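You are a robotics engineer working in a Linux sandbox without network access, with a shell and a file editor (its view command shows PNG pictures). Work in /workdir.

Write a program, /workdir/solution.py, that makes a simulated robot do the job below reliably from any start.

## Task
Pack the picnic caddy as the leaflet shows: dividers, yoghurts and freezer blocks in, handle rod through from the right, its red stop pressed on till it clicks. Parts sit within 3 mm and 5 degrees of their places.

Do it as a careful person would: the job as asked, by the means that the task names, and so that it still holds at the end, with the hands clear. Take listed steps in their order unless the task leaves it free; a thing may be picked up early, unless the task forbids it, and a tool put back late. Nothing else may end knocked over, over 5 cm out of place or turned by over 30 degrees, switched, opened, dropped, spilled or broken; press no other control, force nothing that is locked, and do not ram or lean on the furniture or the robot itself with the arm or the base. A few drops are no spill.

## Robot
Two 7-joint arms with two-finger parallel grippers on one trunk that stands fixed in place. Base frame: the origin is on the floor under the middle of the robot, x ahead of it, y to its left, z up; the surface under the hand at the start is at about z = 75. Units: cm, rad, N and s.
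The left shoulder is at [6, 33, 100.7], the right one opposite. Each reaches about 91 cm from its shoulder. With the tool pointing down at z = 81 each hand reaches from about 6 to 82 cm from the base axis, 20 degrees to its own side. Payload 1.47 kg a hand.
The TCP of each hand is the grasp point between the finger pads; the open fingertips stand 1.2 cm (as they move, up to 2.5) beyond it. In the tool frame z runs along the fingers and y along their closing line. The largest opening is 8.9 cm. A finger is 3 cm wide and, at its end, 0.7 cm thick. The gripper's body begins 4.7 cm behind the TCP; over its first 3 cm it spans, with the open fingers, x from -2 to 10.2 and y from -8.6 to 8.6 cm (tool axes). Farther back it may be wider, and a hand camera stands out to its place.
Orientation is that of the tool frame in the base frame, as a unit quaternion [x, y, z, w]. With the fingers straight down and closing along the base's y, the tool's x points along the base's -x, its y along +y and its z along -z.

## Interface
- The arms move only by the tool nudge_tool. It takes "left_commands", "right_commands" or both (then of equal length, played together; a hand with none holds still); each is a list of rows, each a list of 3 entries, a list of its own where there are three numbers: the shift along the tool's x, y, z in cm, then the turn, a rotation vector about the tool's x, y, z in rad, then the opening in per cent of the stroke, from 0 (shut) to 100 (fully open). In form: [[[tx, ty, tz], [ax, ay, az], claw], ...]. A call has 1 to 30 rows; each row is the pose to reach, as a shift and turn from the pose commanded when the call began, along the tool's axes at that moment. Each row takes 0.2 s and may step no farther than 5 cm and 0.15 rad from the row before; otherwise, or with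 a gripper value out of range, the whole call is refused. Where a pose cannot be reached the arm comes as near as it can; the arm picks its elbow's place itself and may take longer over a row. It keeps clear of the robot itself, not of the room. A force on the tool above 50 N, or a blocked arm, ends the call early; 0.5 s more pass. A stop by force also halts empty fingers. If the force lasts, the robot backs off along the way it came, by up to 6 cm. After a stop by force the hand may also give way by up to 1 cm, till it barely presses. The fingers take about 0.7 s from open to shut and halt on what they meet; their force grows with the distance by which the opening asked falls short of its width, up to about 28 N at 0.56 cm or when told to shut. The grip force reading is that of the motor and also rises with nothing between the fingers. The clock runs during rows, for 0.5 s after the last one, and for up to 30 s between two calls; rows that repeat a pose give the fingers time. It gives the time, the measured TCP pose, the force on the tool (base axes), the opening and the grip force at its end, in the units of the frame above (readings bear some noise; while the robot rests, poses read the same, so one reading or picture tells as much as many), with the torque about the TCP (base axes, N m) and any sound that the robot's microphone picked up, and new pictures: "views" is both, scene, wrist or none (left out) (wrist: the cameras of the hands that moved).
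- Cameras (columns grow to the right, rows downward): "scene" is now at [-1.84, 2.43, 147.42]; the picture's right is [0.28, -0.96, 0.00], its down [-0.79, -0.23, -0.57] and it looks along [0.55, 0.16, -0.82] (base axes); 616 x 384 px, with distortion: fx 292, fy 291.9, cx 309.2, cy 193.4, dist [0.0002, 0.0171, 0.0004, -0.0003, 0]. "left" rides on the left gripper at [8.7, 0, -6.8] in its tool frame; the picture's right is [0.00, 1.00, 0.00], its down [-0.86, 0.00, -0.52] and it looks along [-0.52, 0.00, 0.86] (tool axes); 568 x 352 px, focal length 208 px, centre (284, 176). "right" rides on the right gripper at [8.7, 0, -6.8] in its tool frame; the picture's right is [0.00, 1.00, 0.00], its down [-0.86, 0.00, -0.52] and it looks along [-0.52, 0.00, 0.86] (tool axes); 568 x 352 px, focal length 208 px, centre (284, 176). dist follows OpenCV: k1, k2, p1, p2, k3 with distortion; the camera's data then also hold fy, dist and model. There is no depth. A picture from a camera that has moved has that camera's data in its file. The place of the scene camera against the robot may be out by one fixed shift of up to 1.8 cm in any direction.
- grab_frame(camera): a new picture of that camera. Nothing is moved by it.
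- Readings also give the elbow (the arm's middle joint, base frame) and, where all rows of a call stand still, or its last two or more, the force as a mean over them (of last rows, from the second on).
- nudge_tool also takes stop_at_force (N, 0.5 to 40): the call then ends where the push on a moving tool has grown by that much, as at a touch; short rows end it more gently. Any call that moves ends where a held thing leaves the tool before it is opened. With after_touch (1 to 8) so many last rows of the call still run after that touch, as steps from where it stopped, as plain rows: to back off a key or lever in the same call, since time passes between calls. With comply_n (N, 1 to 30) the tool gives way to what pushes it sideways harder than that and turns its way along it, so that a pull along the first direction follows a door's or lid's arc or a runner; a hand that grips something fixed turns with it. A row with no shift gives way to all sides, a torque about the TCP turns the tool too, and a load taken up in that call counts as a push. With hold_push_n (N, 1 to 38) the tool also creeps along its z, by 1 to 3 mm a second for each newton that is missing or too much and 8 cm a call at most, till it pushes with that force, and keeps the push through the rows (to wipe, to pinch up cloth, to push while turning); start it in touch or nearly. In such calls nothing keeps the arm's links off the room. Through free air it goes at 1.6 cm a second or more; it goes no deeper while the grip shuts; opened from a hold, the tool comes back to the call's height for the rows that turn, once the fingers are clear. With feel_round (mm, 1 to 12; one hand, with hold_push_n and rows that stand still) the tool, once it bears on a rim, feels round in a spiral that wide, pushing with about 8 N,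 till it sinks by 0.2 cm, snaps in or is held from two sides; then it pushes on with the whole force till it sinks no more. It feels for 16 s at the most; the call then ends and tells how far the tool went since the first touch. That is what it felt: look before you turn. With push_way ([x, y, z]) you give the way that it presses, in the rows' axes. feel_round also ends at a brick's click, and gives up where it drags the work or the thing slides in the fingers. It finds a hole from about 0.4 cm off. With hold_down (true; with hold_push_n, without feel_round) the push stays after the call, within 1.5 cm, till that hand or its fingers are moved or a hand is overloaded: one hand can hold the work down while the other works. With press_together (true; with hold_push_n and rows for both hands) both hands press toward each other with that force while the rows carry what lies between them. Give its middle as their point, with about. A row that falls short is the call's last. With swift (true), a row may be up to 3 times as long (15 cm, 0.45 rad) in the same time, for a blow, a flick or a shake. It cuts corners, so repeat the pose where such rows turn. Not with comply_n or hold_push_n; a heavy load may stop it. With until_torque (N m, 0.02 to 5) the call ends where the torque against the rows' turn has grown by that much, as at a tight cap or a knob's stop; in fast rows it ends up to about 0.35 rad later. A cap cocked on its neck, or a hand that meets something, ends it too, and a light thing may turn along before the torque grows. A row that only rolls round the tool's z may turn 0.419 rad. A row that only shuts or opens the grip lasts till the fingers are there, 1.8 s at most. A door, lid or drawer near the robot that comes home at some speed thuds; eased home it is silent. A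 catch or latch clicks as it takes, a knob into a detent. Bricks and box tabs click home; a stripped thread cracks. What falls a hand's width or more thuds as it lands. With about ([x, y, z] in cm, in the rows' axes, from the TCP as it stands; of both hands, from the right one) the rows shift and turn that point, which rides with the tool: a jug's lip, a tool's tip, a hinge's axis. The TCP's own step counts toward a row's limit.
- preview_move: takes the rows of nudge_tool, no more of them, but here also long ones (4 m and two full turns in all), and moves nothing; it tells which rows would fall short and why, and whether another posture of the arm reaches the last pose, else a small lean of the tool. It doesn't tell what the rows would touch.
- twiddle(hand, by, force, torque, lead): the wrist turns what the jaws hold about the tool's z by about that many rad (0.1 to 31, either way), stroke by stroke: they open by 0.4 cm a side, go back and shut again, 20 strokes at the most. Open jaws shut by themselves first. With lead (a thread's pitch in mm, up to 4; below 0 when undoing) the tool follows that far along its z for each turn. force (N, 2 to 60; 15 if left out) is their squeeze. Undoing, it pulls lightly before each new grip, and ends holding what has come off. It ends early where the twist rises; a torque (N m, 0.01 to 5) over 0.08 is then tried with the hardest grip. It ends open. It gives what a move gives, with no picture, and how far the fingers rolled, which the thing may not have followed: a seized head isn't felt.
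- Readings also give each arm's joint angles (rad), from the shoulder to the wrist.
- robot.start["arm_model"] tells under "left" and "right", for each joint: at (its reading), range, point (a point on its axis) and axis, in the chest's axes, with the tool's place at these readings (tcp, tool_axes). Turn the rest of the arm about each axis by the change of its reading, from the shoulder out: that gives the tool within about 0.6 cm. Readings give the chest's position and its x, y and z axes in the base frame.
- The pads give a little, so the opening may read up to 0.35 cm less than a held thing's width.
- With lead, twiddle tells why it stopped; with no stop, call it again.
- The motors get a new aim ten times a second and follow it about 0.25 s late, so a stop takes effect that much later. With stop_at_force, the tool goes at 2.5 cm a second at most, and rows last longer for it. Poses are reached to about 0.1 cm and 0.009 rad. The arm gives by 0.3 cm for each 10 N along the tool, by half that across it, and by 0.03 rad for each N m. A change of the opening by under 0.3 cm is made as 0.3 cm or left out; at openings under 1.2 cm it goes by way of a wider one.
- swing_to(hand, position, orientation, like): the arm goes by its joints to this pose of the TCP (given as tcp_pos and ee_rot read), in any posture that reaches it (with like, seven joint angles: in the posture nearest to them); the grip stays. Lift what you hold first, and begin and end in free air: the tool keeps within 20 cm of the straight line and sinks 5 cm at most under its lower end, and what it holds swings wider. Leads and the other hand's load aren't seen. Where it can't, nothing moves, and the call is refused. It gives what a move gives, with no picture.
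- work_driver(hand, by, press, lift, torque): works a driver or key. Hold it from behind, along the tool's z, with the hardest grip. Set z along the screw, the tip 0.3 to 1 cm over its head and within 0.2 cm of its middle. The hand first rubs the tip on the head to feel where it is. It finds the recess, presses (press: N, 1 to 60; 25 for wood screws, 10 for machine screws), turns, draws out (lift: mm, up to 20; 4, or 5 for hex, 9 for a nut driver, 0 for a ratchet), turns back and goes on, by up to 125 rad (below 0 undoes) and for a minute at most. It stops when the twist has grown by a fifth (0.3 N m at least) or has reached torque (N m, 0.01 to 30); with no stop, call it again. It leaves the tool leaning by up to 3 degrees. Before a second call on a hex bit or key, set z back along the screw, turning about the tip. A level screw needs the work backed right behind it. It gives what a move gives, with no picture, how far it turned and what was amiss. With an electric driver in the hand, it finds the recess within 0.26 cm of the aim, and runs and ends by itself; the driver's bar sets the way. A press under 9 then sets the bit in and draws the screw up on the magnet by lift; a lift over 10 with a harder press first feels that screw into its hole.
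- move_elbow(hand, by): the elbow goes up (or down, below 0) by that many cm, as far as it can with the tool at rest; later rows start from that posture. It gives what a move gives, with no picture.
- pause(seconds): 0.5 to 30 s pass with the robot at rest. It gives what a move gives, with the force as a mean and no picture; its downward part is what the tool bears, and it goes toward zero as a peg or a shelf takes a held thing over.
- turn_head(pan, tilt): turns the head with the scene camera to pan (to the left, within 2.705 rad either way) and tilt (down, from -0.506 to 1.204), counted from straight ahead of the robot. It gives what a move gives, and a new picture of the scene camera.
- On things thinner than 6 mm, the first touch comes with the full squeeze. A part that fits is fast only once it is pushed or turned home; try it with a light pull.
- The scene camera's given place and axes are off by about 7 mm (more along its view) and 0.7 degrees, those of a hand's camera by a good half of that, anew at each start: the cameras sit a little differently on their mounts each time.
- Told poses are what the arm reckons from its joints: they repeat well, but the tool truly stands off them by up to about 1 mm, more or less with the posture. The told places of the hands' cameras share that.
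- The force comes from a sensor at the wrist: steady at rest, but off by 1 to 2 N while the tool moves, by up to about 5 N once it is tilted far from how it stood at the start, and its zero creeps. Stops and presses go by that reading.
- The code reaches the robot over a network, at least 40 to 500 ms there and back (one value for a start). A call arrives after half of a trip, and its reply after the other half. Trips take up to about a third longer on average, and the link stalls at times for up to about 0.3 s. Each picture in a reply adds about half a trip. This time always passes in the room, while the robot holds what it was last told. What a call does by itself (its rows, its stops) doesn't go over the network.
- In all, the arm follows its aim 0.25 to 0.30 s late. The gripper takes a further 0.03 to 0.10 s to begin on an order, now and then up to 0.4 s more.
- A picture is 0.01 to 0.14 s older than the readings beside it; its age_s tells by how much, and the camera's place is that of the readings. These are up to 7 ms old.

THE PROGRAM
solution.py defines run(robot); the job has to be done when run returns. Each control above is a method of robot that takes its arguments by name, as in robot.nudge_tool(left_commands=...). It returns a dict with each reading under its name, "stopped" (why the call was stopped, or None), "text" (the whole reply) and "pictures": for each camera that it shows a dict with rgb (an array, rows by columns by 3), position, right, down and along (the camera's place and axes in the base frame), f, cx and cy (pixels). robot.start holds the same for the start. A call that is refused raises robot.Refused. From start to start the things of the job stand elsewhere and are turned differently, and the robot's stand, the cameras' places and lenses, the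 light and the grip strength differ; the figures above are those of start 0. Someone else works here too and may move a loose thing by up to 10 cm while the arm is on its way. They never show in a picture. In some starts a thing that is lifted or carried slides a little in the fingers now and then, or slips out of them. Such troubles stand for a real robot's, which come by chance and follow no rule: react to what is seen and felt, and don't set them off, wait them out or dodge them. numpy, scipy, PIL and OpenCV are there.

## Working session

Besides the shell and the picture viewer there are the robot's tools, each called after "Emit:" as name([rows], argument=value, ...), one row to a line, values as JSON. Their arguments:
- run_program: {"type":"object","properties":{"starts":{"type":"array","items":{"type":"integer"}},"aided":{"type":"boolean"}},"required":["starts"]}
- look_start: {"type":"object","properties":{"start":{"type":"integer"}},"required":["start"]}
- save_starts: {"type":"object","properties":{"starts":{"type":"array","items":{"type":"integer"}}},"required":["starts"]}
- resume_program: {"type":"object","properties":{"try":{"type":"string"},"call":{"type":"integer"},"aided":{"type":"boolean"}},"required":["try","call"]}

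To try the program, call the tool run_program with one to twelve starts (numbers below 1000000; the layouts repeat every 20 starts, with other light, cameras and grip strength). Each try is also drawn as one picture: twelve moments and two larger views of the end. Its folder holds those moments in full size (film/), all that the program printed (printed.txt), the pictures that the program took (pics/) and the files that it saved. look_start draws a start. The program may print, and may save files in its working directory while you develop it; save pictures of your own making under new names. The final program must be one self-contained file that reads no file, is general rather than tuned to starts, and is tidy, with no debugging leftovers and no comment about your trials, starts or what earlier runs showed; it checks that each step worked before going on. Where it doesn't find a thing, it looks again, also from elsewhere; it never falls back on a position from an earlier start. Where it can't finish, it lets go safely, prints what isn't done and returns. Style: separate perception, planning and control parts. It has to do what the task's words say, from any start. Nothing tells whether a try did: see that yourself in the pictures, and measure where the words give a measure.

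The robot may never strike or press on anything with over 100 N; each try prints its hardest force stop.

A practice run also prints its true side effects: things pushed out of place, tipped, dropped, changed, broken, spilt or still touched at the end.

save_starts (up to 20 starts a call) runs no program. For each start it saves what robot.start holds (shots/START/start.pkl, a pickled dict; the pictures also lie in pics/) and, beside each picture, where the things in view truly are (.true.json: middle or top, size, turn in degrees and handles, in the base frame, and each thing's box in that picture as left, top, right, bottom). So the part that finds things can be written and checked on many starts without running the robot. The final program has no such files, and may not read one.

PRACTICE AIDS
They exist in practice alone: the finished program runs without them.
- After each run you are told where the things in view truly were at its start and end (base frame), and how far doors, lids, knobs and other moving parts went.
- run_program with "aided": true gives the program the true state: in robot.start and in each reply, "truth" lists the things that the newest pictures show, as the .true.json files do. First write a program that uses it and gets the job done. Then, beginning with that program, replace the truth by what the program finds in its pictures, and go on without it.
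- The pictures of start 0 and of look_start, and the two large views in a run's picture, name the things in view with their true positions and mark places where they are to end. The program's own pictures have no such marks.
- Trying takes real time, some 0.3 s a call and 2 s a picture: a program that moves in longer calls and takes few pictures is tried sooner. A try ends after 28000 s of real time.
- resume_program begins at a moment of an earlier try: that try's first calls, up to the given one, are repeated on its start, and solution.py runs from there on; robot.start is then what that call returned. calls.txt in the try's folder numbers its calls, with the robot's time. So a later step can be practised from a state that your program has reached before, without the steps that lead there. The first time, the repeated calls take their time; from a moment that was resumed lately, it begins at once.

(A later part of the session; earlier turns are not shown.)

Emit:
run_program(starts=[1060,1061,1062,1063,1064,1065,1066,1067,1068,1069,1070,1071])

```text
start 1060: the program ran to its end; ended at 1100 s after 491 calls; force stops 0; side effects: none; picture: runs/067_start1060/film.png
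truly, at the start (base frame, cm): wooden picnic caddy middle [45.5, 18.0, 82.8], turned 130.0 degrees; short divider middle [42.7, 58.4, 77.8], turned -90.0 degrees; short divider middle [42.7, 43.6, 77.8], turned -90.0 degrees; short divider middle [37.7, 58.4, 77.8], turned -90.0 degrees; long divider middle [47.5, 51.0, 77.8], turned -90.0 degrees; handle rod middle [32.3, 51.0, 77.0], turned -74.0 degrees; sealed grape yoghurt middle [43.0, -1.2, 80.3], turned -89.0 degrees; sealed grape yoghurt middle [43.2, -8.8, 80.3], turned -89.0 degrees; sealed grape yoghurt middle [43.4, -16.4, 80.3], turned -89.0 degrees; blue freezer block middle [43.5, -24.0, 80.2], turned -89.0 degrees; sealed orange yoghurt middle [33.8, -1.4, 80.3], turned -89.0 degrees; sealed orange yoghurt middle [34.0, -9.0, 80.3], turned -89.0 degrees; sealed orange yoghurt middle [34.2, -16.6, 80.3], turned -89.0 degrees; blue freezer block middle [34.3, -24.2, 80.2], turned -89.0 degrees; red end stop middle [37.3, 43.6, 76.3], turned -90.0 degrees; right caddy tray middle [38.7, -12.7, 75.6], turned -89.0 degrees
truly, at the end (base frame, cm): wooden picnic caddy middle [44.0, 18.1, 82.8], turned -91.0 degrees; short divider middle [43.9, 18.1, 78.1], turned -1.0 degrees; short divider middle [44.0, 23.8, 78.1], turned -1.0 degrees; short divider middle [43.8, 12.4, 78.1], turned 179.0 degrees; long divider middle [43.9, 18.1, 78.1], turned -91.0 degrees; handle rod middle [44.0, 18.0, 88.9], turned 179.0 degrees; sealed grape yoghurt middle [46.8, 15.2, 80.6], turned -91.0 degrees; sealed grape yoghurt middle [47.0, 26.5, 80.6], turned -91.0 degrees; sealed grape yoghurt middle [46.7, 9.6, 80.6], turned -91.0 degrees; blue freezer block middle [41.1, 15.4, 80.5], turned -91.0 degrees; sealed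 orange yoghurt middle [41.3, 26.7, 80.6], turned -91.0 degrees; sealed orange yoghurt middle [41.3, 21.1, 80.6], turned -92.0 degrees; sealed orange yoghurt middle [40.9, 9.7, 80.6], turned -91.0 degrees; blue freezer block middle [46.9, 21.0, 80.5], turned -91.0 degrees; red end stop middle [44.2, 31.2, 88.9], turned -1.0 degrees; left caddy tray middle [39.5, 51.0, 75.9], turned -90.0 degrees
The caddy is packed.

start 1061: the program ran to its end; ended at 1020 s after 495 calls; force stops 0; side effects: none; picture: runs/067_start1061/film.png
truly, at the start (base frame, cm): wooden picnic caddy middle [46.4, 20.5, 82.8], turned -86.0 degrees; short divider middle [42.6, 57.2, 77.8], turned -90.0 degrees; short divider middle [42.5, 42.4, 77.8], turned -90.0 degrees; short divider middle [37.6, 57.2, 77.8], turned -90.0 degrees; long divider middle [47.3, 49.7, 77.8], turned -90.0 degrees; handle rod middle [32.1, 49.9, 77.0], turned -75.0 degrees; sealed grape yoghurt middle [42.9, 0.2, 80.3], turned -90.0 degrees; sealed grape yoghurt middle [42.9, -7.4, 80.3], turned -90.0 degrees; sealed grape yoghurt middle [42.9, -15.0, 80.3], turned -90.0 degrees; blue freezer block middle [42.8, -22.6, 80.2], turned -90.0 degrees; sealed orange yoghurt middle [33.7, 0.3, 80.3], turned -90.0 degrees; sealed orange yoghurt middle [33.7, -7.3, 80.3], turned -90.0 degrees; sealed orange yoghurt middle [33.7, -14.9, 80.3], turned -90.0 degrees; blue freezer block middle [33.6, -22.5, 80.2], turned -90.0 degrees; red end stop middle [37.1, 42.4, 76.3], turned -90.0 degrees; right caddy tray middle [38.3, -11.1, 75.6], turned -90.0 degrees
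truly, at the end (base frame, cm): wooden picnic caddy middle [46.5, 20.4, 82.8], turned -85.0 degrees; short divider middle [46.0, 26.1, 78.1], turned 5.0 degrees; short divider middle [46.5, 20.4, 78.1], turned -175.0 degrees; short divider middle [46.9, 14.8, 78.1], turned -175.0 degrees; long divider middle [46.4, 20.4, 78.1], turned 95.0 degrees; handle rod middle [46.5, 20.3, 88.9], turned -176.0 degrees; sealed grape yoghurt middle [49.6, 17.8, 80.6], turned -86.0 degrees; sealed grape yoghurt middle [48.6, 29.2, 80.6], turned -86.0 degrees; sealed grape yoghurt middle [50.0, 12.2, 80.6], turned -86.0 degrees; blue freezer block middle [43.9, 17.5, 80.5], turned -84.0 degrees; sealed orange yoghurt middle [43.1, 28.7, 80.6], turned -85.0 degrees; sealed orange yoghurt middle [43.4, 23.0, 80.6], turned -87.0 degrees; sealed orange yoghurt middle [44.3, 11.8, 80.6], turned -85.0 degrees; blue freezer block middle [49.1, 23.4, 80.5], turned -85.0 degrees; red end stop middle [45.4, 33.5, 88.9], turned 5.0 degrees; left caddy tray middle [39.2, 49.8, 75.9], turned -90.0 degrees
The caddy is packed.

start 1062: the program ran to its end; ended at 1058 s after 460 calls; force stops 0; side effects: none; picture: runs/067_start1062/film.png
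truly, at the start (base frame, cm): wooden picnic caddy middle [60.6, 10.0, 82.8], turned -88.0 degrees; short divider middle [56.7, 48.9, 77.8], turned -93.0 degrees; short divider middle [56.0, 34.1, 77.8], turned -93.0 degrees; short divider middle [51.7, 49.1, 77.8], turned -93.0 degrees; long divider middle [61.1, 41.3, 77.8], turned -93.0 degrees; handle rod middle [45.9, 42.0, 77.0], turned -77.0 degrees; sealed grape yoghurt middle [57.7, -10.9, 80.3], turned -87.0 degrees; sealed grape yoghurt middle [58.1, -18.5, 80.3], turned -87.0 degrees; sealed grape yoghurt middle [58.4, -26.1, 80.3], turned -87.0 degrees; blue freezer block middle [58.8, -33.7, 80.2], turned -87.0 degrees; sealed orange yoghurt middle [48.5, -11.4, 80.3], turned -87.0 degrees; sealed orange yoghurt middle [48.9, -19.0, 80.3], turned -87.0 degrees; sealed orange yoghurt middle [49.2, -26.6, 80.3], turned -87.0 degrees; blue freezer block middle [49.6, -34.2, 80.2], turned -87.0 degrees; red end stop middle [50.6, 34.3, 76.3], turned -93.0 degrees; left caddy tray middle [53.1, 41.6, 75.9], turned -93.0 degrees
truly, at the end (base frame, cm): wooden picnic caddy middle [60.7, 10.1, 82.8], turned -88.0 degrees; short divider middle [60.7, 10.1, 78.1], turned 2.0 degrees; short divider middle [60.5, 15.8, 78.1], turned 2.0 degrees; short divider middle [60.9, 4.4, 78.1], turned 2.0 degrees; long divider middle [60.6, 10.1, 78.1], turned -88.0 degrees; handle rod middle [60.7, 9.9, 88.9], turned 2.0 degrees; sealed grape yoghurt middle [63.2, 18.6, 80.6], turned -89.0 degrees; sealed grape yoghurt middle [63.6, 7.4, 80.6], turned -88.0 degrees; sealed grape yoghurt middle [63.9, 1.6, 80.6], turned -88.0 degrees; blue freezer block middle [63.4, 13.0, 80.5], turned -88.0 degrees; sealed orange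 yoghurt middle [57.5, 18.5, 80.6], turned -89.0 degrees; sealed orange yoghurt middle [57.8, 12.9, 80.6], turned -88.0 degrees; sealed orange yoghurt middle [58.2, 1.6, 80.6], turned -88.0 degrees; blue freezer block middle [58.0, 7.1, 80.5], turned -87.0 degrees; red end stop middle [60.2, 23.1, 88.9], turned 2.0 degrees; left caddy tray middle [53.1, 41.6, 75.9], turned -93.0 degrees
The caddy is packed.

start 1063: the program ran to its end; ended at 945 s after 427 calls; force stops 0; side effects: none; picture: runs/067_start1063/film.png
truly, at the start (base frame, cm): wooden picnic caddy middle [52.6, 18.5, 82.8], turned -101.0 degrees; short divider middle [47.2, 56.3, 77.8], turned -94.0 degrees; short divider middle [46.2, 41.5, 77.8], turned -94.0 degrees; short divider middle [42.2, 56.7, 77.8], turned -94.0 degrees; long divider middle [51.5, 48.6, 77.8], turned -94.0 degrees; handle rod middle [36.3, 49.6, 77.0], turned -78.0 degrees; sealed grape yoghurt middle [48.5, -2.2, 80.3], turned -90.0 degrees; sealed grape yoghurt middle [48.5, -9.8, 80.3], turned -90.0 degrees; sealed grape yoghurt middle [48.5, -17.4, 80.3], turned -90.0 degrees; blue freezer block middle [48.5, -25.0, 80.2], turned -90.0 degrees; sealed orange yoghurt middle [39.3, -2.2, 80.3], turned -90.0 degrees; sealed orange yoghurt middle [39.3, -9.8, 80.3], turned -90.0 degrees; sealed orange yoghurt middle [39.3, -17.4, 80.3], turned -90.0 degrees; blue freezer block middle [39.3, -25.0, 80.2], turned -90.0 degrees; red end stop middle [40.8, 41.9, 76.3], turned -94.0 degrees; right caddy tray middle [43.9, -13.6, 75.6], turned -90.0 degrees
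truly, at the end (base frame, cm): wooden picnic caddy middle [48.8, 18.6, 82.8], turned -90.0 degrees; short divider middle [48.7, 24.3, 78.1], turned 0.0 degrees; short divider middle [48.8, 18.6, 78.1], turned -180.0 degrees; short divider middle [48.8, 12.9, 78.1], turned -180.0 degrees; long divider middle [48.8, 18.5, 78.1], turned -90.0 degrees; handle rod middle [48.8, 18.4, 88.9], turned 0.0 degrees; sealed grape yoghurt middle [51.7, 15.7, 80.6], turned -90.0 degrees; sealed grape yoghurt middle [51.5, 27.1, 80.6], turned -90.0 degrees; sealed grape yoghurt middle [51.7, 10.2, 80.6], turned -90.0 degrees; blue freezer block middle [45.9, 15.8, 80.5], turned -87.0 degrees; sealed orange yoghurt middle [46.0, 27.0, 80.6], turned -90.0 degrees; sealed orange yoghurt middle [46.0, 21.4, 80.6], turned -90.0 degrees; sealed orange yoghurt middle [46.1, 10.0, 80.6], turned -88.0 degrees; blue freezer block middle [51.8, 21.5, 80.5], turned -92.0 degrees; red end stop middle [48.7, 31.6, 88.9], turned 0.0 degrees; left caddy tray middle [43.6, 49.1, 75.9], turned -94.0 degrees
The caddy is packed.

start 1064: the program ran to its end; ended at 1648 s after 792 calls; force stops 0; side effects: none; picture: runs/067_start1064/film.png
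truly, at the start (base frame, cm): wooden picnic caddy middle [58.8, 17.0, 82.8], turned -170.0 degrees; short divider middle [56.6, 64.2, 77.8], turned -89.0 degrees; short divider middle [57.0, 49.4, 77.8], turned -89.0 degrees; short divider middle [51.6, 64.1, 77.8], turned -89.0 degrees; long divider middle [61.6, 57.0, 77.8], turned -89.0 degrees; handle rod middle [46.4, 56.6, 77.0], turned -73.0 degrees; sealed grape yoghurt middle [59.1, 1.4, 80.3], turned -90.0 degrees; sealed grape yoghurt middle [59.1, -6.2, 80.3], turned -90.0 degrees; sealed grape yoghurt middle [59.1, -13.8, 80.3], turned -90.0 degrees; blue freezer block middle [59.1, -21.4, 80.2], turned -90.0 degrees; sealed orange yoghurt middle [49.9, 1.4, 80.3], turned -90.0 degrees; sealed orange yoghurt middle [49.9, -6.2, 80.3], turned -90.0 degrees; sealed orange yoghurt middle [49.9, -13.8, 80.3], turned -90.0 degrees; blue freezer block middle [49.9, -21.4, 80.2], turned -90.0 degrees; red end stop middle [51.6, 49.3, 76.3], turned -89.0 degrees; right caddy tray middle [54.5, -10.0, 75.6], turned -90.0 degrees
truly, at the end (base frame, cm): wooden picnic caddy middle [62.1, 33.8, 82.8], turned -82.0 degrees; long divider middle [62.2, 33.8, 78.1], turned 98.0 degrees; handle rod middle [62.1, 33.8, 88.9], turned -172.0 degrees; sealed grape yoghurt middle [63.8, 42.8, 80.6], turned -83.0 degrees; sealed grape yoghurt middle [65.3, 31.5, 80.6], turned -84.0 degrees; sealed grape yoghurt middle [66.3, 25.9, 80.6], turned -83.0 degrees; blue freezer block middle [59.8, 30.6, 80.5], turned -82.0 degrees; sealed orange yoghurt middle [58.2, 41.9, 80.6], turned 117.0 degrees; sealed orange yoghurt middle [60.5, 25.0, 80.6], turned -30.0 degrees; sealed orange yoghurt middle [59.1, 36.2, 80.6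], turned 143.0 degrees; blue freezer block middle [64.6, 36.9, 80.5], turned -82.0 degrees; red end stop middle [51.8, 52.3, 76.3], turned 122.0 degrees; left caddy tray middle [53.1, 60.0, 75.9], turned -82.0 degrees; paper straw middle [73.5, 78.5, 85.8], turned -50.0 degrees; tall glass middle [74.0, 70.0, 82.5], turned -90.0 degrees; mug middle [72.0, 59.5, 79.7], turned 110.0 degrees
put in the freezer block: the caddy is not where it was
put in the orange yoghurt: the orange yoghurt is not where it was
put in the orange yoghurt: the right hand fell short by 0.0 cm (stopped in row 3 (right hand): the held thing left the tool; the commanded pose is now the measured one)
put in the orange yoghurt: the orange yoghurt has to be taken anew
thread the rod: the rod is not between the fingers
thread the rod: the right hand fell short by 2.7 cm (out of reach)
press the stop on: the right hand fell short by 1.7 cm (out of reach)
press the stop on: the right hand fell short by 1.4 cm (out of reach)
press the stop on: the right hand fell short by 1.4 cm (out of reach)
press the stop on: the right hand fell short by 1.3 cm (out of reach)
press the stop on: the right hand fell short by 2.0 cm (out of reach)
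press the stop on: the right hand fell short by 2.4 cm (out of reach)
press the stop on: the right hand fell short by 1.9 cm (out of reach)
press the stop on: the right hand fell short by 1.8 cm (out of reach)
Not done: press the stop on; check the result

start 1065: the program ran to its end; ended at 953 s after 426 calls; force stops 0; side effects: none; picture: runs/067_start1065/film.png
truly, at the start (base frame, cm): wooden picnic caddy middle [49.0, 0.0, 82.8], turned -95.0 degrees; short divider middle [41.8, 38.0, 77.8], turned -90.0 degrees; short divider middle [41.8, 23.2, 77.8], turned -90.0 degrees; short divider middle [36.8, 38.0, 77.8], turned -90.0 degrees; long divider middle [46.6, 30.6, 77.8], turned -90.0 degrees; handle rod middle [31.4, 30.6, 77.0], turned -74.0 degrees; sealed grape yoghurt middle [42.4, -18.9, 80.3], turned -88.0 degrees; sealed grape yoghurt middle [42.7, -26.5, 80.3], turned -88.0 degrees; sealed grape yoghurt middle [43.0, -34.1, 80.3], turned -88.0 degrees; blue freezer block middle [43.3, -41.7, 80.2], turned -88.0 degrees; sealed orange yoghurt middle [33.2, -19.2, 80.3], turned -88.0 degrees; sealed orange yoghurt middle [33.5, -26.8, 80.3], turned -88.0 degrees; sealed orange yoghurt middle [33.8, -34.4, 80.3], turned -88.0 degrees; blue freezer block middle [34.1, -42.0, 80.2], turned -88.0 degrees; red end stop middle [36.4, 23.2, 76.3], turned -90.0 degrees; right caddy tray middle [38.3, -30.5, 75.6], turned -88.0 degrees
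truly, at the end (base frame, cm): wooden picnic caddy middle [49.0, -0.1, 82.8], turned -95.0 degrees; short divider middle [49.0, -0.1, 78.1], turned -5.0 degrees; short divider middle [49.5, 5.6, 78.1], turned -5.0 degrees; short divider middle [48.5, -5.8, 78.1], turned -5.0 degrees; long divider middle [49.0, -0.1, 78.1], turned 85.0 degrees; handle rod middle [49.0, -0.2, 88.9], turned -5.0 degrees; sealed grape yoghurt middle [52.7, 8.1, 80.6], turned -95.0 degrees; sealed grape yoghurt middle [51.6, -3.2, 80.6], turned -95.0 degrees; sealed grape yoghurt middle [51.1, -8.8, 80.6], turned -98.0 degrees; blue freezer block middle [52.3, 2.5, 80.5], turned -98.0 degrees; sealed orange yoghurt middle [47.0, 8.6, 80.6], turned -96.0 degrees; sealed orange yoghurt middle [46.5, 3.1, 80.6], turned -100.0 degrees; sealed orange yoghurt middle [45.4, -8.2, 80.6], turned -95.0 degrees; blue freezer block middle [46.0, -2.6, 80.5], turned -93.0 degrees; red end stop middle [50.2, 12.9, 88.9], turned -5.0 degrees; left caddy tray middle [38.6, 30.6, 75.9], turned -90.0 degrees
The caddy is packed.

start 1066: the program ran to its end; ended at 1180 s after 450 calls; force stops 0; side effects: none; picture: runs/067_start1066/film.png
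truly, at the start (base frame, cm): wooden picnic caddy middle [55.7, 1.1, 82.8], turned -86.0 degrees; short divider middle [46.2, 38.4, 77.8], turned -92.0 degrees; short divider middle [45.7, 23.6, 77.8], turned -92.0 degrees; short divider middle [41.2, 38.5, 77.8], turned -92.0 degrees; long divider middle [50.7, 30.8, 77.8], turned -92.0 degrees; handle rod middle [35.5, 31.3, 77.0], turned -76.0 degrees; sealed grape yoghurt middle [47.2, -20.2, 80.3], turned -87.0 degrees; sealed grape yoghurt middle [47.6, -27.8, 80.3], turned -87.0 degrees; sealed grape yoghurt middle [48.1, -35.4, 80.3], turned -87.0 degrees; blue freezer block middle [48.5, -43.0, 80.2], turned -87.0 degrees; sealed orange yoghurt middle [38.0, -20.7, 80.3], turned -87.0 degrees; sealed orange yoghurt middle [38.4, -28.3, 80.3], turned -87.0 degrees; sealed orange yoghurt middle [38.9, -35.9, 80.3], turned -87.0 degrees; blue freezer block middle [39.3, -43.5, 80.2], turned -87.0 degrees; red end stop middle [40.3, 23.8, 76.3], turned -92.0 degrees; right caddy tray middle [43.2, -31.8, 75.6], turned -87.0 degrees
truly, at the end (base frame, cm): wooden picnic caddy middle [47.9, 1.1, 82.8], turned -90.0 degrees; short divider middle [47.9, 1.1, 78.1], turned 0.0 degrees; short divider middle [47.9, -4.6, 78.1], turned -180.0 degrees; short divider middle [47.8, 6.8, 78.1], turned 0.0 degrees; long divider middle [47.9, 1.1, 78.1], turned -90.0 degrees; handle rod middle [47.9, 1.0, 88.9], turned 0.0 degrees; sealed grape yoghurt middle [50.7, -1.6, 80.6], turned -90.0 degrees; sealed grape yoghurt middle [50.8, 9.7, 80.6], turned -90.0 degrees; sealed grape yoghurt middle [50.8, -7.4, 80.6], turned -90.0 degrees; blue freezer block middle [50.7, 4.0, 80.5], turned -90.0 degrees; sealed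 orange yoghurt middle [44.9, 4.0, 80.6], turned 90.0 degrees; sealed orange yoghurt middle [45.0, 9.7, 80.6], turned -90.0 degrees; sealed orange yoghurt middle [45.2, -7.4, 80.6], turned -89.0 degrees; blue freezer block middle [45.1, -1.6, 80.5], turned -88.0 degrees; red end stop middle [47.8, 14.2, 88.9], turned 0.0 degrees; right caddy tray middle [43.2, -31.8, 75.6], turned -87.0 degrees
The caddy is packed.

start 1067: the program ran to its end; ended at 905 s after 424 calls; force stops 0; side effects: none; picture: runs/067_start1067/film.png
truly, at the start (base frame, cm): wooden picnic caddy middle [59.6, 10.9, 82.8], turned -95.0 degrees; short divider middle [52.3, 48.3, 77.8], turned -89.0 degrees; short divider middle [52.6, 33.5, 77.8], turned -89.0 degrees; short divider middle [47.3, 48.2, 77.8], turned -89.0 degrees; long divider middle [57.2, 41.0, 77.8], turned -89.0 degrees; handle rod middle [42.0, 40.7, 77.0], turned -73.0 degrees; sealed grape yoghurt middle [53.5, -8.3, 80.3], turned -90.0 degrees; sealed grape yoghurt middle [53.5, -15.9, 80.3], turned -90.0 degrees; sealed grape yoghurt middle [53.5, -23.5, 80.3], turned -90.0 degrees; blue freezer block middle [53.5, -31.1, 80.2], turned -90.0 degrees; sealed orange yoghurt middle [44.3, -8.3, 80.3], turned -90.0 degrees; sealed orange yoghurt middle [44.3, -15.9, 80.3], turned -90.0 degrees; sealed orange yoghurt middle [44.3, -23.5, 80.3], turned -90.0 degrees; blue freezer block middle [44.3, -31.1, 80.2], turned -90.0 degrees; red end stop middle [47.2, 33.4, 76.3], turned -89.0 degrees; right caddy tray middle [48.9, -19.7, 75.6], turned -90.0 degrees
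truly, at the end (base frame, cm): wooden picnic caddy middle [59.5, 10.9, 82.8], turned -96.0 degrees; short divider middle [59.4, 10.9, 78.1], turned -6.0 degrees; short divider middle [60.0, 16.6, 78.1], turned -6.0 degrees; short divider middle [58.9, 5.2, 78.1], turned -6.0 degrees; long divider middle [59.4, 10.9, 78.1], turned 84.0 degrees; handle rod middle [59.4, 10.8, 88.9], turned -6.0 degrees; sealed grape yoghurt middle [63.1, 19.1, 80.6], turned -95.0 degrees; sealed grape yoghurt middle [62.1, 7.9, 80.6], turned -97.0 degrees; sealed grape yoghurt middle [61.5, 2.3, 80.6], turned -96.0 degrees; blue freezer block middle [56.4, 8.5, 80.5], turned -95.0 degrees; sealed orange yoghurt middle [57.6, 19.7, 80.6], turned -96.0 degrees; sealed orange yoghurt middle [57.0, 14.0, 80.6], turned -96.0 degrees; sealed orange yoghurt middle [55.7, 2.8, 80.6], turned -96.0 degrees; blue freezer block middle [62.7, 13.4, 80.5], turned -98.0 degrees; red end stop middle [60.7, 23.9, 88.9], turned -6.0 degrees; left caddy tray middle [49.3, 40.8, 75.9], turned -89.0 degrees
The caddy is packed.

start 1068: the program ran to its end; ended at 998 s after 450 calls; force stops 0; side effects: none; picture: runs/067_start1068/film.png
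truly, at the start (base frame, cm): wooden picnic caddy middle [45.2, 11.1, 82.8], turned 145.0 degrees; short divider middle [42.7, 48.4, 77.8], turned -90.0 degrees; short divider middle [42.7, 33.6, 77.8], turned -90.0 degrees; short divider middle [37.7, 48.4, 77.8], turned -90.0 degrees; long divider middle [47.5, 41.0, 77.8], turned -90.0 degrees; handle rod middle [32.3, 41.0, 77.0], turned -74.0 degrees; sealed grape yoghurt middle [42.9, -10.5, 80.3], turned -89.0 degrees; sealed grape yoghurt middle [43.0, -18.1, 80.3], turned -89.0 degrees; sealed grape yoghurt middle [43.2, -25.7, 80.3], turned -89.0 degrees; blue freezer block middle [43.3, -33.3, 80.2], turned -89.0 degrees; sealed orange yoghurt middle [33.7, -10.7, 80.3], turned -89.0 degrees; sealed orange yoghurt middle [33.8, -18.3, 80.3], turned -89.0 degrees; sealed orange yoghurt middle [34.0, -25.9, 80.3], turned -89.0 degrees; blue freezer block middle [34.1, -33.5, 80.2], turned -89.0 degrees; red end stop middle [37.3, 33.6, 76.3], turned -90.0 degrees; right caddy tray middle [38.5, -22.0, 75.6], turned -89.0 degrees
truly, at the end (base frame, cm): wooden picnic caddy middle [44.0, 11.1, 82.8], turned -91.0 degrees; short divider middle [44.0, 16.8, 78.1], turned -1.0 degrees; short divider middle [43.9, 5.4, 78.1], turned 179.0 degrees; short divider middle [44.0, 11.1, 78.1], turned -1.0 degrees; long divider middle [43.9, 11.1, 78.1], turned -91.0 degrees; handle rod middle [44.0, 10.9, 88.9], turned 179.0 degrees; sealed grape yoghurt middle [47.0, 19.5, 80.6], turned -91.0 degrees; sealed grape yoghurt middle [46.7, 8.3, 80.6], turned -90.0 degrees; sealed grape yoghurt middle [46.7, 2.6, 80.6], turned -90.0 degrees; blue freezer block middle [47.0, 14.0, 80.5], turned -93.0 degrees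; sealed orange yoghurt middle [41.3, 19.5, 80.6], turned -90.0 degrees; sealed orange yoghurt middle [41.2, 13.9, 80.6], turned -91.0 degrees; sealed orange yoghurt middle [41.0, 2.7, 80.6], turned -91.0 degrees; blue freezer block middle [41.2, 8.4, 80.5], turned -90.0 degrees; red end stop middle [44.2, 24.1, 88.9], turned -1.0 degrees; left caddy tray middle [39.6, 41.0, 75.9], turned -90.0 degrees
The caddy is packed.

start 1069: the program ran to its end; ended at 947 s after 442 calls; force stops 0; side effects: none; picture: runs/067_start1069/film.png
truly, at the start (base frame, cm): wooden picnic caddy middle [53.8, 19.8, 82.8], turned -85.0 degrees; short divider middle [46.7, 57.2, 77.8], turned -89.0 degrees; short divider middle [47.0, 42.4, 77.8], turned -89.0 degrees; short divider middle [41.7, 57.1, 77.8], turned -89.0 degrees; long divider middle [51.6, 49.9, 77.8], turned -89.0 degrees; handle rod middle [36.4, 49.6, 77.0], turned -73.0 degrees; sealed grape yoghurt middle [48.9, 0.9, 80.3], turned -91.0 degrees; sealed grape yoghurt middle [48.8, -6.7, 80.3], turned -91.0 degrees; sealed grape yoghurt middle [48.8, -14.3, 80.3], turned -91.0 degrees; blue freezer block middle [48.7, -21.9, 80.2], turned -91.0 degrees; sealed orange yoghurt middle [39.7, 1.0, 80.3], turned -91.0 degrees; sealed orange yoghurt middle [39.6, -6.6, 80.3], turned -91.0 degrees; sealed orange yoghurt middle [39.6, -14.2, 80.3], turned -91.0 degrees; blue freezer block middle [39.5, -21.8, 80.2], turned -91.0 degrees; red end stop middle [41.6, 42.3, 76.3], turned -89.0 degrees; right caddy tray middle [44.2, -10.5, 75.6], turned -91.0 degrees
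truly, at the end (base frame, cm): wooden picnic caddy middle [53.9, 19.7, 82.8], turned -85.0 degrees; short divider middle [53.9, 19.8, 78.1], turned 5.0 degrees; short divider middle [53.4, 25.4, 78.1], turned 5.0 degrees; short divider middle [54.4, 14.1, 78.1], turned 5.0 degrees; long divider middle [53.9, 19.8, 78.1], turned -85.0 degrees; handle rod middle [53.9, 19.6, 88.9], turned 5.0 degrees; sealed grape yoghurt middle [56.9, 17.1, 80.6], turned -80.0 degrees; sealed grape yoghurt middle [56.0, 28.5, 80.6], turned -85.0 degrees; sealed grape yoghurt middle [57.5, 11.6, 80.6], turned -86.0 degrees; blue freezer block middle [51.3, 16.8, 80.5], turned -85.0 degrees; sealed orange yoghurt middle [50.9, 22.4, 80.6], turned 99.0 degrees; sealed orange yoghurt middle [50.3, 28.0, 80.6], turned -86.0 degrees; sealed orange yoghurt middle [51.8, 11.1, 80.6], turned -86.0 degrees; blue freezer block middle [56.6, 22.8, 80.5], turned -85.0 degrees; red end stop middle [52.8, 32.8, 88.9], turned 5.0 degrees; left caddy tray middle [43.6, 49.8, 75.9], turned -89.0 degrees
The caddy is packed.

start 1070: the program ran to its end; ended at 1045 s after 458 calls; force stops 0; side effects: none; picture: runs/067_start1070/film.png
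truly, at the start (base frame, cm): wooden picnic caddy middle [49.6, 0.4, 82.8], turned 138.0 degrees; short divider middle [46.0, 41.1, 77.8], turned -88.0 degrees; short divider middle [46.4, 26.3, 77.8], turned -88.0 degrees; short divider middle [41.0, 41.0, 77.8], turned -88.0 degrees; long divider middle [51.0, 33.9, 77.8], turned -88.0 degrees; handle rod middle [35.8, 33.4, 77.0], turned -72.0 degrees; sealed grape yoghurt middle [47.5, -20.1, 80.3], turned -88.0 degrees; sealed grape yoghurt middle [47.8, -27.7, 80.3], turned -88.0 degrees; sealed grape yoghurt middle [48.1, -35.3, 80.3], turned -88.0 degrees; blue freezer block middle [48.3, -42.9, 80.2], turned -88.0 degrees; sealed orange yoghurt middle [38.4, -20.4, 80.3], turned -88.0 degrees; sealed orange yoghurt middle [38.6, -28.0, 80.3], turned -88.0 degrees; sealed orange yoghurt middle [38.9, -35.6, 80.3], turned -88.0 degrees; blue freezer block middle [39.1, -43.2, 80.2], turned -88.0 degrees; red end stop middle [41.0, 26.2, 76.3], turned -88.0 degrees; right caddy tray middle [43.3, -31.6, 75.6], turned -88.0 degrees
truly, at the end (base frame, cm): wooden picnic caddy middle [48.1, 0.5, 82.8], turned -90.0 degrees; short divider middle [48.1, -5.2, 78.1], turned 0.0 degrees; short divider middle [48.1, 6.2, 78.1], turned 0.0 degrees; short divider middle [48.1, 0.5, 78.1], turned 0.0 degrees; long divider middle [48.2, 0.5, 78.1], turned -90.0 degrees; handle rod middle [48.1, 0.4, 88.9], turned 0.0 degrees; sealed grape yoghurt middle [50.9, -2.4, 80.6], turned -90.0 degrees; sealed grape yoghurt middle [50.9, 9.0, 80.6], turned -88.0 degrees; sealed grape yoghurt middle [51.0, -8.0, 80.6], turned -90.0 degrees; blue freezer block middle [45.4, -2.2, 80.5], turned -89.0 degrees; sealed orange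 yoghurt middle [45.3, 3.3, 80.6], turned -91.0 degrees; sealed orange yoghurt middle [45.4, 9.0, 80.6], turned -89.0 degrees; sealed orange yoghurt middle [45.3, -7.9, 80.6], turned -90.0 degrees; blue freezer block middle [51.1, 3.5, 80.5], turned -92.0 degrees; red end stop middle [48.1, 13.6, 88.9], turned 0.0 degrees; right caddy tray middle [43.3, -31.6, 75.6], turned -88.0 degrees
The caddy is packed.

start 1071: the program ran to its end; ended at 1122 s after 523 calls; force stops 0; side effects: none; picture: runs/067_start1071/film.png
truly, at the start (base frame, cm): wooden picnic caddy middle [51.6, 26.6, 82.8], turned -81.0 degrees; short divider middle [46.2, 64.1, 77.8], turned -88.0 degrees; short divider middle [46.6, 49.3, 77.8], turned -88.0 degrees; short divider middle [41.2, 63.9, 77.8], turned -88.0 degrees; long divider middle [51.2, 56.8, 77.8], turned -88.0 degrees; handle rod middle [36.0, 56.4, 77.0], turned -73.0 degrees; sealed grape yoghurt middle [48.0, 1.2, 80.3], turned -92.0 degrees; sealed grape yoghurt middle [47.7, -6.4, 80.3], turned -92.0 degrees; sealed grape yoghurt middle [47.4, -14.0, 80.3], turned -92.0 degrees; blue freezer block middle [47.1, -21.6, 80.2], turned -92.0 degrees; sealed orange yoghurt middle [38.8, 1.5, 80.3], turned -92.0 degrees; sealed orange yoghurt middle [38.5, -6.1, 80.3], turned -92.0 degrees; sealed orange yoghurt middle [38.2, -13.6, 80.3], turned -92.0 degrees; blue freezer block middle [37.9, -21.2, 80.2], turned -92.0 degrees; red end stop middle [41.2, 49.1, 76.3], turned -88.0 degrees; right caddy tray middle [43.0, -10.0, 75.6], turned -92.0 degrees
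truly, at the end (base frame, cm): wooden picnic caddy middle [48.3, 26.8, 82.8], turned -90.0 degrees; short divider middle [48.3, 26.8, 78.1], turned -180.0 degrees; short divider middle [48.2, 32.5, 78.1], turned -179.0 degrees; short divider middle [48.3, 21.1, 78.1], turned -179.0 degrees; long divider middle [48.3, 26.8, 78.1], turned -90.0 degrees; handle rod middle [48.3, 26.6, 88.9], turned 169.0 degrees; sealed grape yoghurt middle [51.1, 24.0, 80.6], turned -90.0 degrees; sealed grape yoghurt middle [51.1, 35.3, 80.6], turned -89.0 degrees; sealed grape yoghurt middle [51.3, 18.4, 80.6], turned -90.0 degrees; blue freezer block middle [45.5, 23.9, 80.5], turned -88.0 degrees; sealed orange yoghurt middle [45.4, 35.3, 80.6], turned -89.0 degrees; sealed orange yoghurt middle [45.5, 29.6, 80.6], turned -90.0 degrees; sealed orange yoghurt middle [45.6, 18.2, 80.6], turned -89.0 degrees; blue freezer block middle [51.1, 29.7, 80.5], turned -89.0 degrees; red end stop middle [48.1, 39.8, 88.9], turned 0.0 degrees; paper straw middle [62.2, 78.1, 85.8], turned -84.0 degrees
The caddy is packed.
```

```bash
cd /workdir && cmp solution.py old/final_067.py && echo same && ls && ls runs 2>/dev/null | tail -5; wc -l src/*.py solution.py
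```

```text
same
__pycache__
dev
m0.png
m1.png
m2.png
old
pics
runs
shots
solution.py
src
start0
summ.py
067_start1067
067_start1068
067_start1069
067_start1070
067_start1071
   216 src/a_geom.py
   168 src/b_kit.py
   348 src/c_fit.py
   247 src/d_find.py
   291 src/d_table.py
   220 src/e_plan.py
   455 src/e_ways.py
   123 src/f_arms.py
   230 src/g_pilot.py
   478 src/h_job.py
  2776 solution.py
  5552 total
```

```bash
cd /workdir && python dev/measure.py <<'EOF'
1060; 44.0 18.1 -91; 43.9 18.1; 44.0 23.8; 43.8 12.4; 43.9 18.1; 44.0 18.0; 46.8 15.2; 47.0 26.5; 46.7 9.6; 41.1 15.4 -91; 41.3 26.7; 41.3 21.1; 40.9 9.7; 46.9 21.0 -91; 44.2 31.2
1061; 46.5 20.4 -85; 46.0 26.1; 46.5 20.4; 46.9 14.8; 46.4 20.4; 46.5 20.3; 49.6 17.8; 48.6 29.2; 50.0 12.2; 43.9 17.5 -84; 43.1 28.7; 43.4 23.0; 44.3 11.8; 49.1 23.4 -85; 45.4 33.5
1062; 60.7 10.1 -88; 60.7 10.1; 60.5 15.8; 60.9 4.4; 60.6 10.1; 60.7 9.9; 63.2 18.6; 63.6 7.4; 63.9 1.6; 63.4 13.0 -88; 57.5 18.5; 57.8 12.9; 58.2 1.6; 58.0 7.1 -87; 60.2 23.1
1063; 48.8 18.6 -90; 48.7 24.3; 48.8 18.6; 48.8 12.9; 48.8 18.5; 48.8 18.4; 51.7 15.7; 51.5 27.1; 51.7 10.2; 45.9 15.8 -87; 46.0 27.0; 46.0 21.4; 46.1 10.0; 51.8 21.5 -92; 48.7 31.6
1065; 49.0 -0.1 -95; 49.0 -0.1; 49.5 5.6; 48.5 -5.8; 49.0 -0.1; 49.0 -0.2; 52.7 8.1; 51.6 -3.2; 51.1 -8.8; 52.3 2.5 -98; 47.0 8.6; 46.5 3.1; 45.4 -8.2; 46.0 -2.6 -93; 50.2 12.9
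1066; 47.9 1.1 -90; 47.9 1.1; 47.9 -4.6; 47.8 6.8; 47.9 1.1; 47.9 1.0; 50.7 -1.6; 50.8 9.7; 50.8 -7.4; 50.7 4.0 -90; 44.9 4.0; 45.0 9.7; 45.2 -7.4; 45.1 -1.6 -88; 47.8 14.2
1067; 59.5 10.9 -96; 59.4 10.9; 60.0 16.6; 58.9 5.2; 59.4 10.9; 59.4 10.8; 63.1 19.1; 62.1 7.9; 61.5 2.3; 56.4 8.5 -95; 57.6 19.7; 57.0 14.0; 55.7 2.8; 62.7 13.4 -98; 60.7 23.9
1068; 44.0 11.1 -91; 44.0 16.8; 43.9 5.4; 44.0 11.1; 43.9 11.1; 44.0 10.9; 47.0 19.5; 46.7 8.3; 46.7 2.6; 47.0 14.0 -93; 41.3 19.5; 41.2 13.9; 41.0 2.7; 41.2 8.4 -90; 44.2 24.1
1069; 53.9 19.7 -85; 53.9 19.8; 53.4 25.4; 54.4 14.1; 53.9 19.8; 53.9 19.6; 56.9 17.1; 56.0 28.5; 57.5 11.6; 51.3 16.8 -85; 50.9 22.4; 50.3 28.0; 51.8 11.1; 56.6 22.8 -85; 52.8 32.8
1070; 48.1 0.5 -90; 48.1 -5.2; 48.1 6.2; 48.1 0.5; 48.2 0.5; 48.1 0.4; 50.9 -2.4; 50.9 9.0; 51.0 -8.0; 45.4 -2.2 -89; 45.3 3.3; 45.4 9.0; 45.3 -7.9; 51.1 3.5 -92; 48.1 13.6
1071; 48.3 26.8 -90; 48.3 26.8; 48.2 32.5; 48.3 21.1; 48.3 26.8; 48.3 26.6; 51.1 24.0; 51.1 35.3; 51.3 18.4; 45.5 23.9 -88; 45.4 35.3; 45.5 29.6; 45.6 18.2; 51.1 29.7 -89; 48.1 39.8
EOF
```

```text
1060 yaw -90.9 all places worst S:0.11 L:0.10 G:0.08 O:0.15 B:0.11 R:0.06 T:0.10 block turn [0.1 0.1]
1061 yaw -85.3 all places worst S:0.09 L:0.10 G:0.08 O:0.14 B:0.16 R:0.06 T:0.06 block turn [1.3 0.3]
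1062 yaw -87.9 all places worst S:0.03 L:0.10 G:0.12 O:0.12 B:0.07 R:0.16 T:0.19 block turn [0.1 0.9]
1063 yaw -89.5 all places worst S:0.05 L:0.10 G:0.10 O:0.15 B:0.19 R:0.16 T:0.20 block turn [2.5 2.5]
1065 yaw -95.2 all places worst S:0.05 L:0.00 G:0.10 O:0.13 B:0.22 R:0.06 T:0.15 block turn [2.8 2.2]
1066 yaw -89.5 all places worst S:0.05 L:0.00 G:0.15 O:0.16 B:0.17 R:0.06 T:0.10 block turn [0.5 1.5]
1067 yaw -95.5 all places worst S:0.10 L:0.10 G:0.15 O:0.19 B:0.15 R:0.11 T:0.15 block turn [0.5 2.5]
1068 yaw -90.8 all places worst S:0.08 L:0.10 G:0.13 O:0.16 B:0.16 R:0.16 T:0.20 block turn [2.2 0.8]
1069 yaw -85.1 all places worst S:0.10 L:0.10 G:0.15 O:0.13 B:0.17 R:0.06 T:0.06 block turn [0.1 0.1]
1070 yaw -90.0 all places worst S:0.02 L:0.10 G:0.07 O:0.14 B:0.23 R:0.06 T:0.10 block turn [1. 2.]
1071 yaw -89.5 all places worst S:0.05 L:0.00 G:0.13 O:0.09 B:0.04 R:0.16 T:0.22 block turn [1.5 0.5]
```

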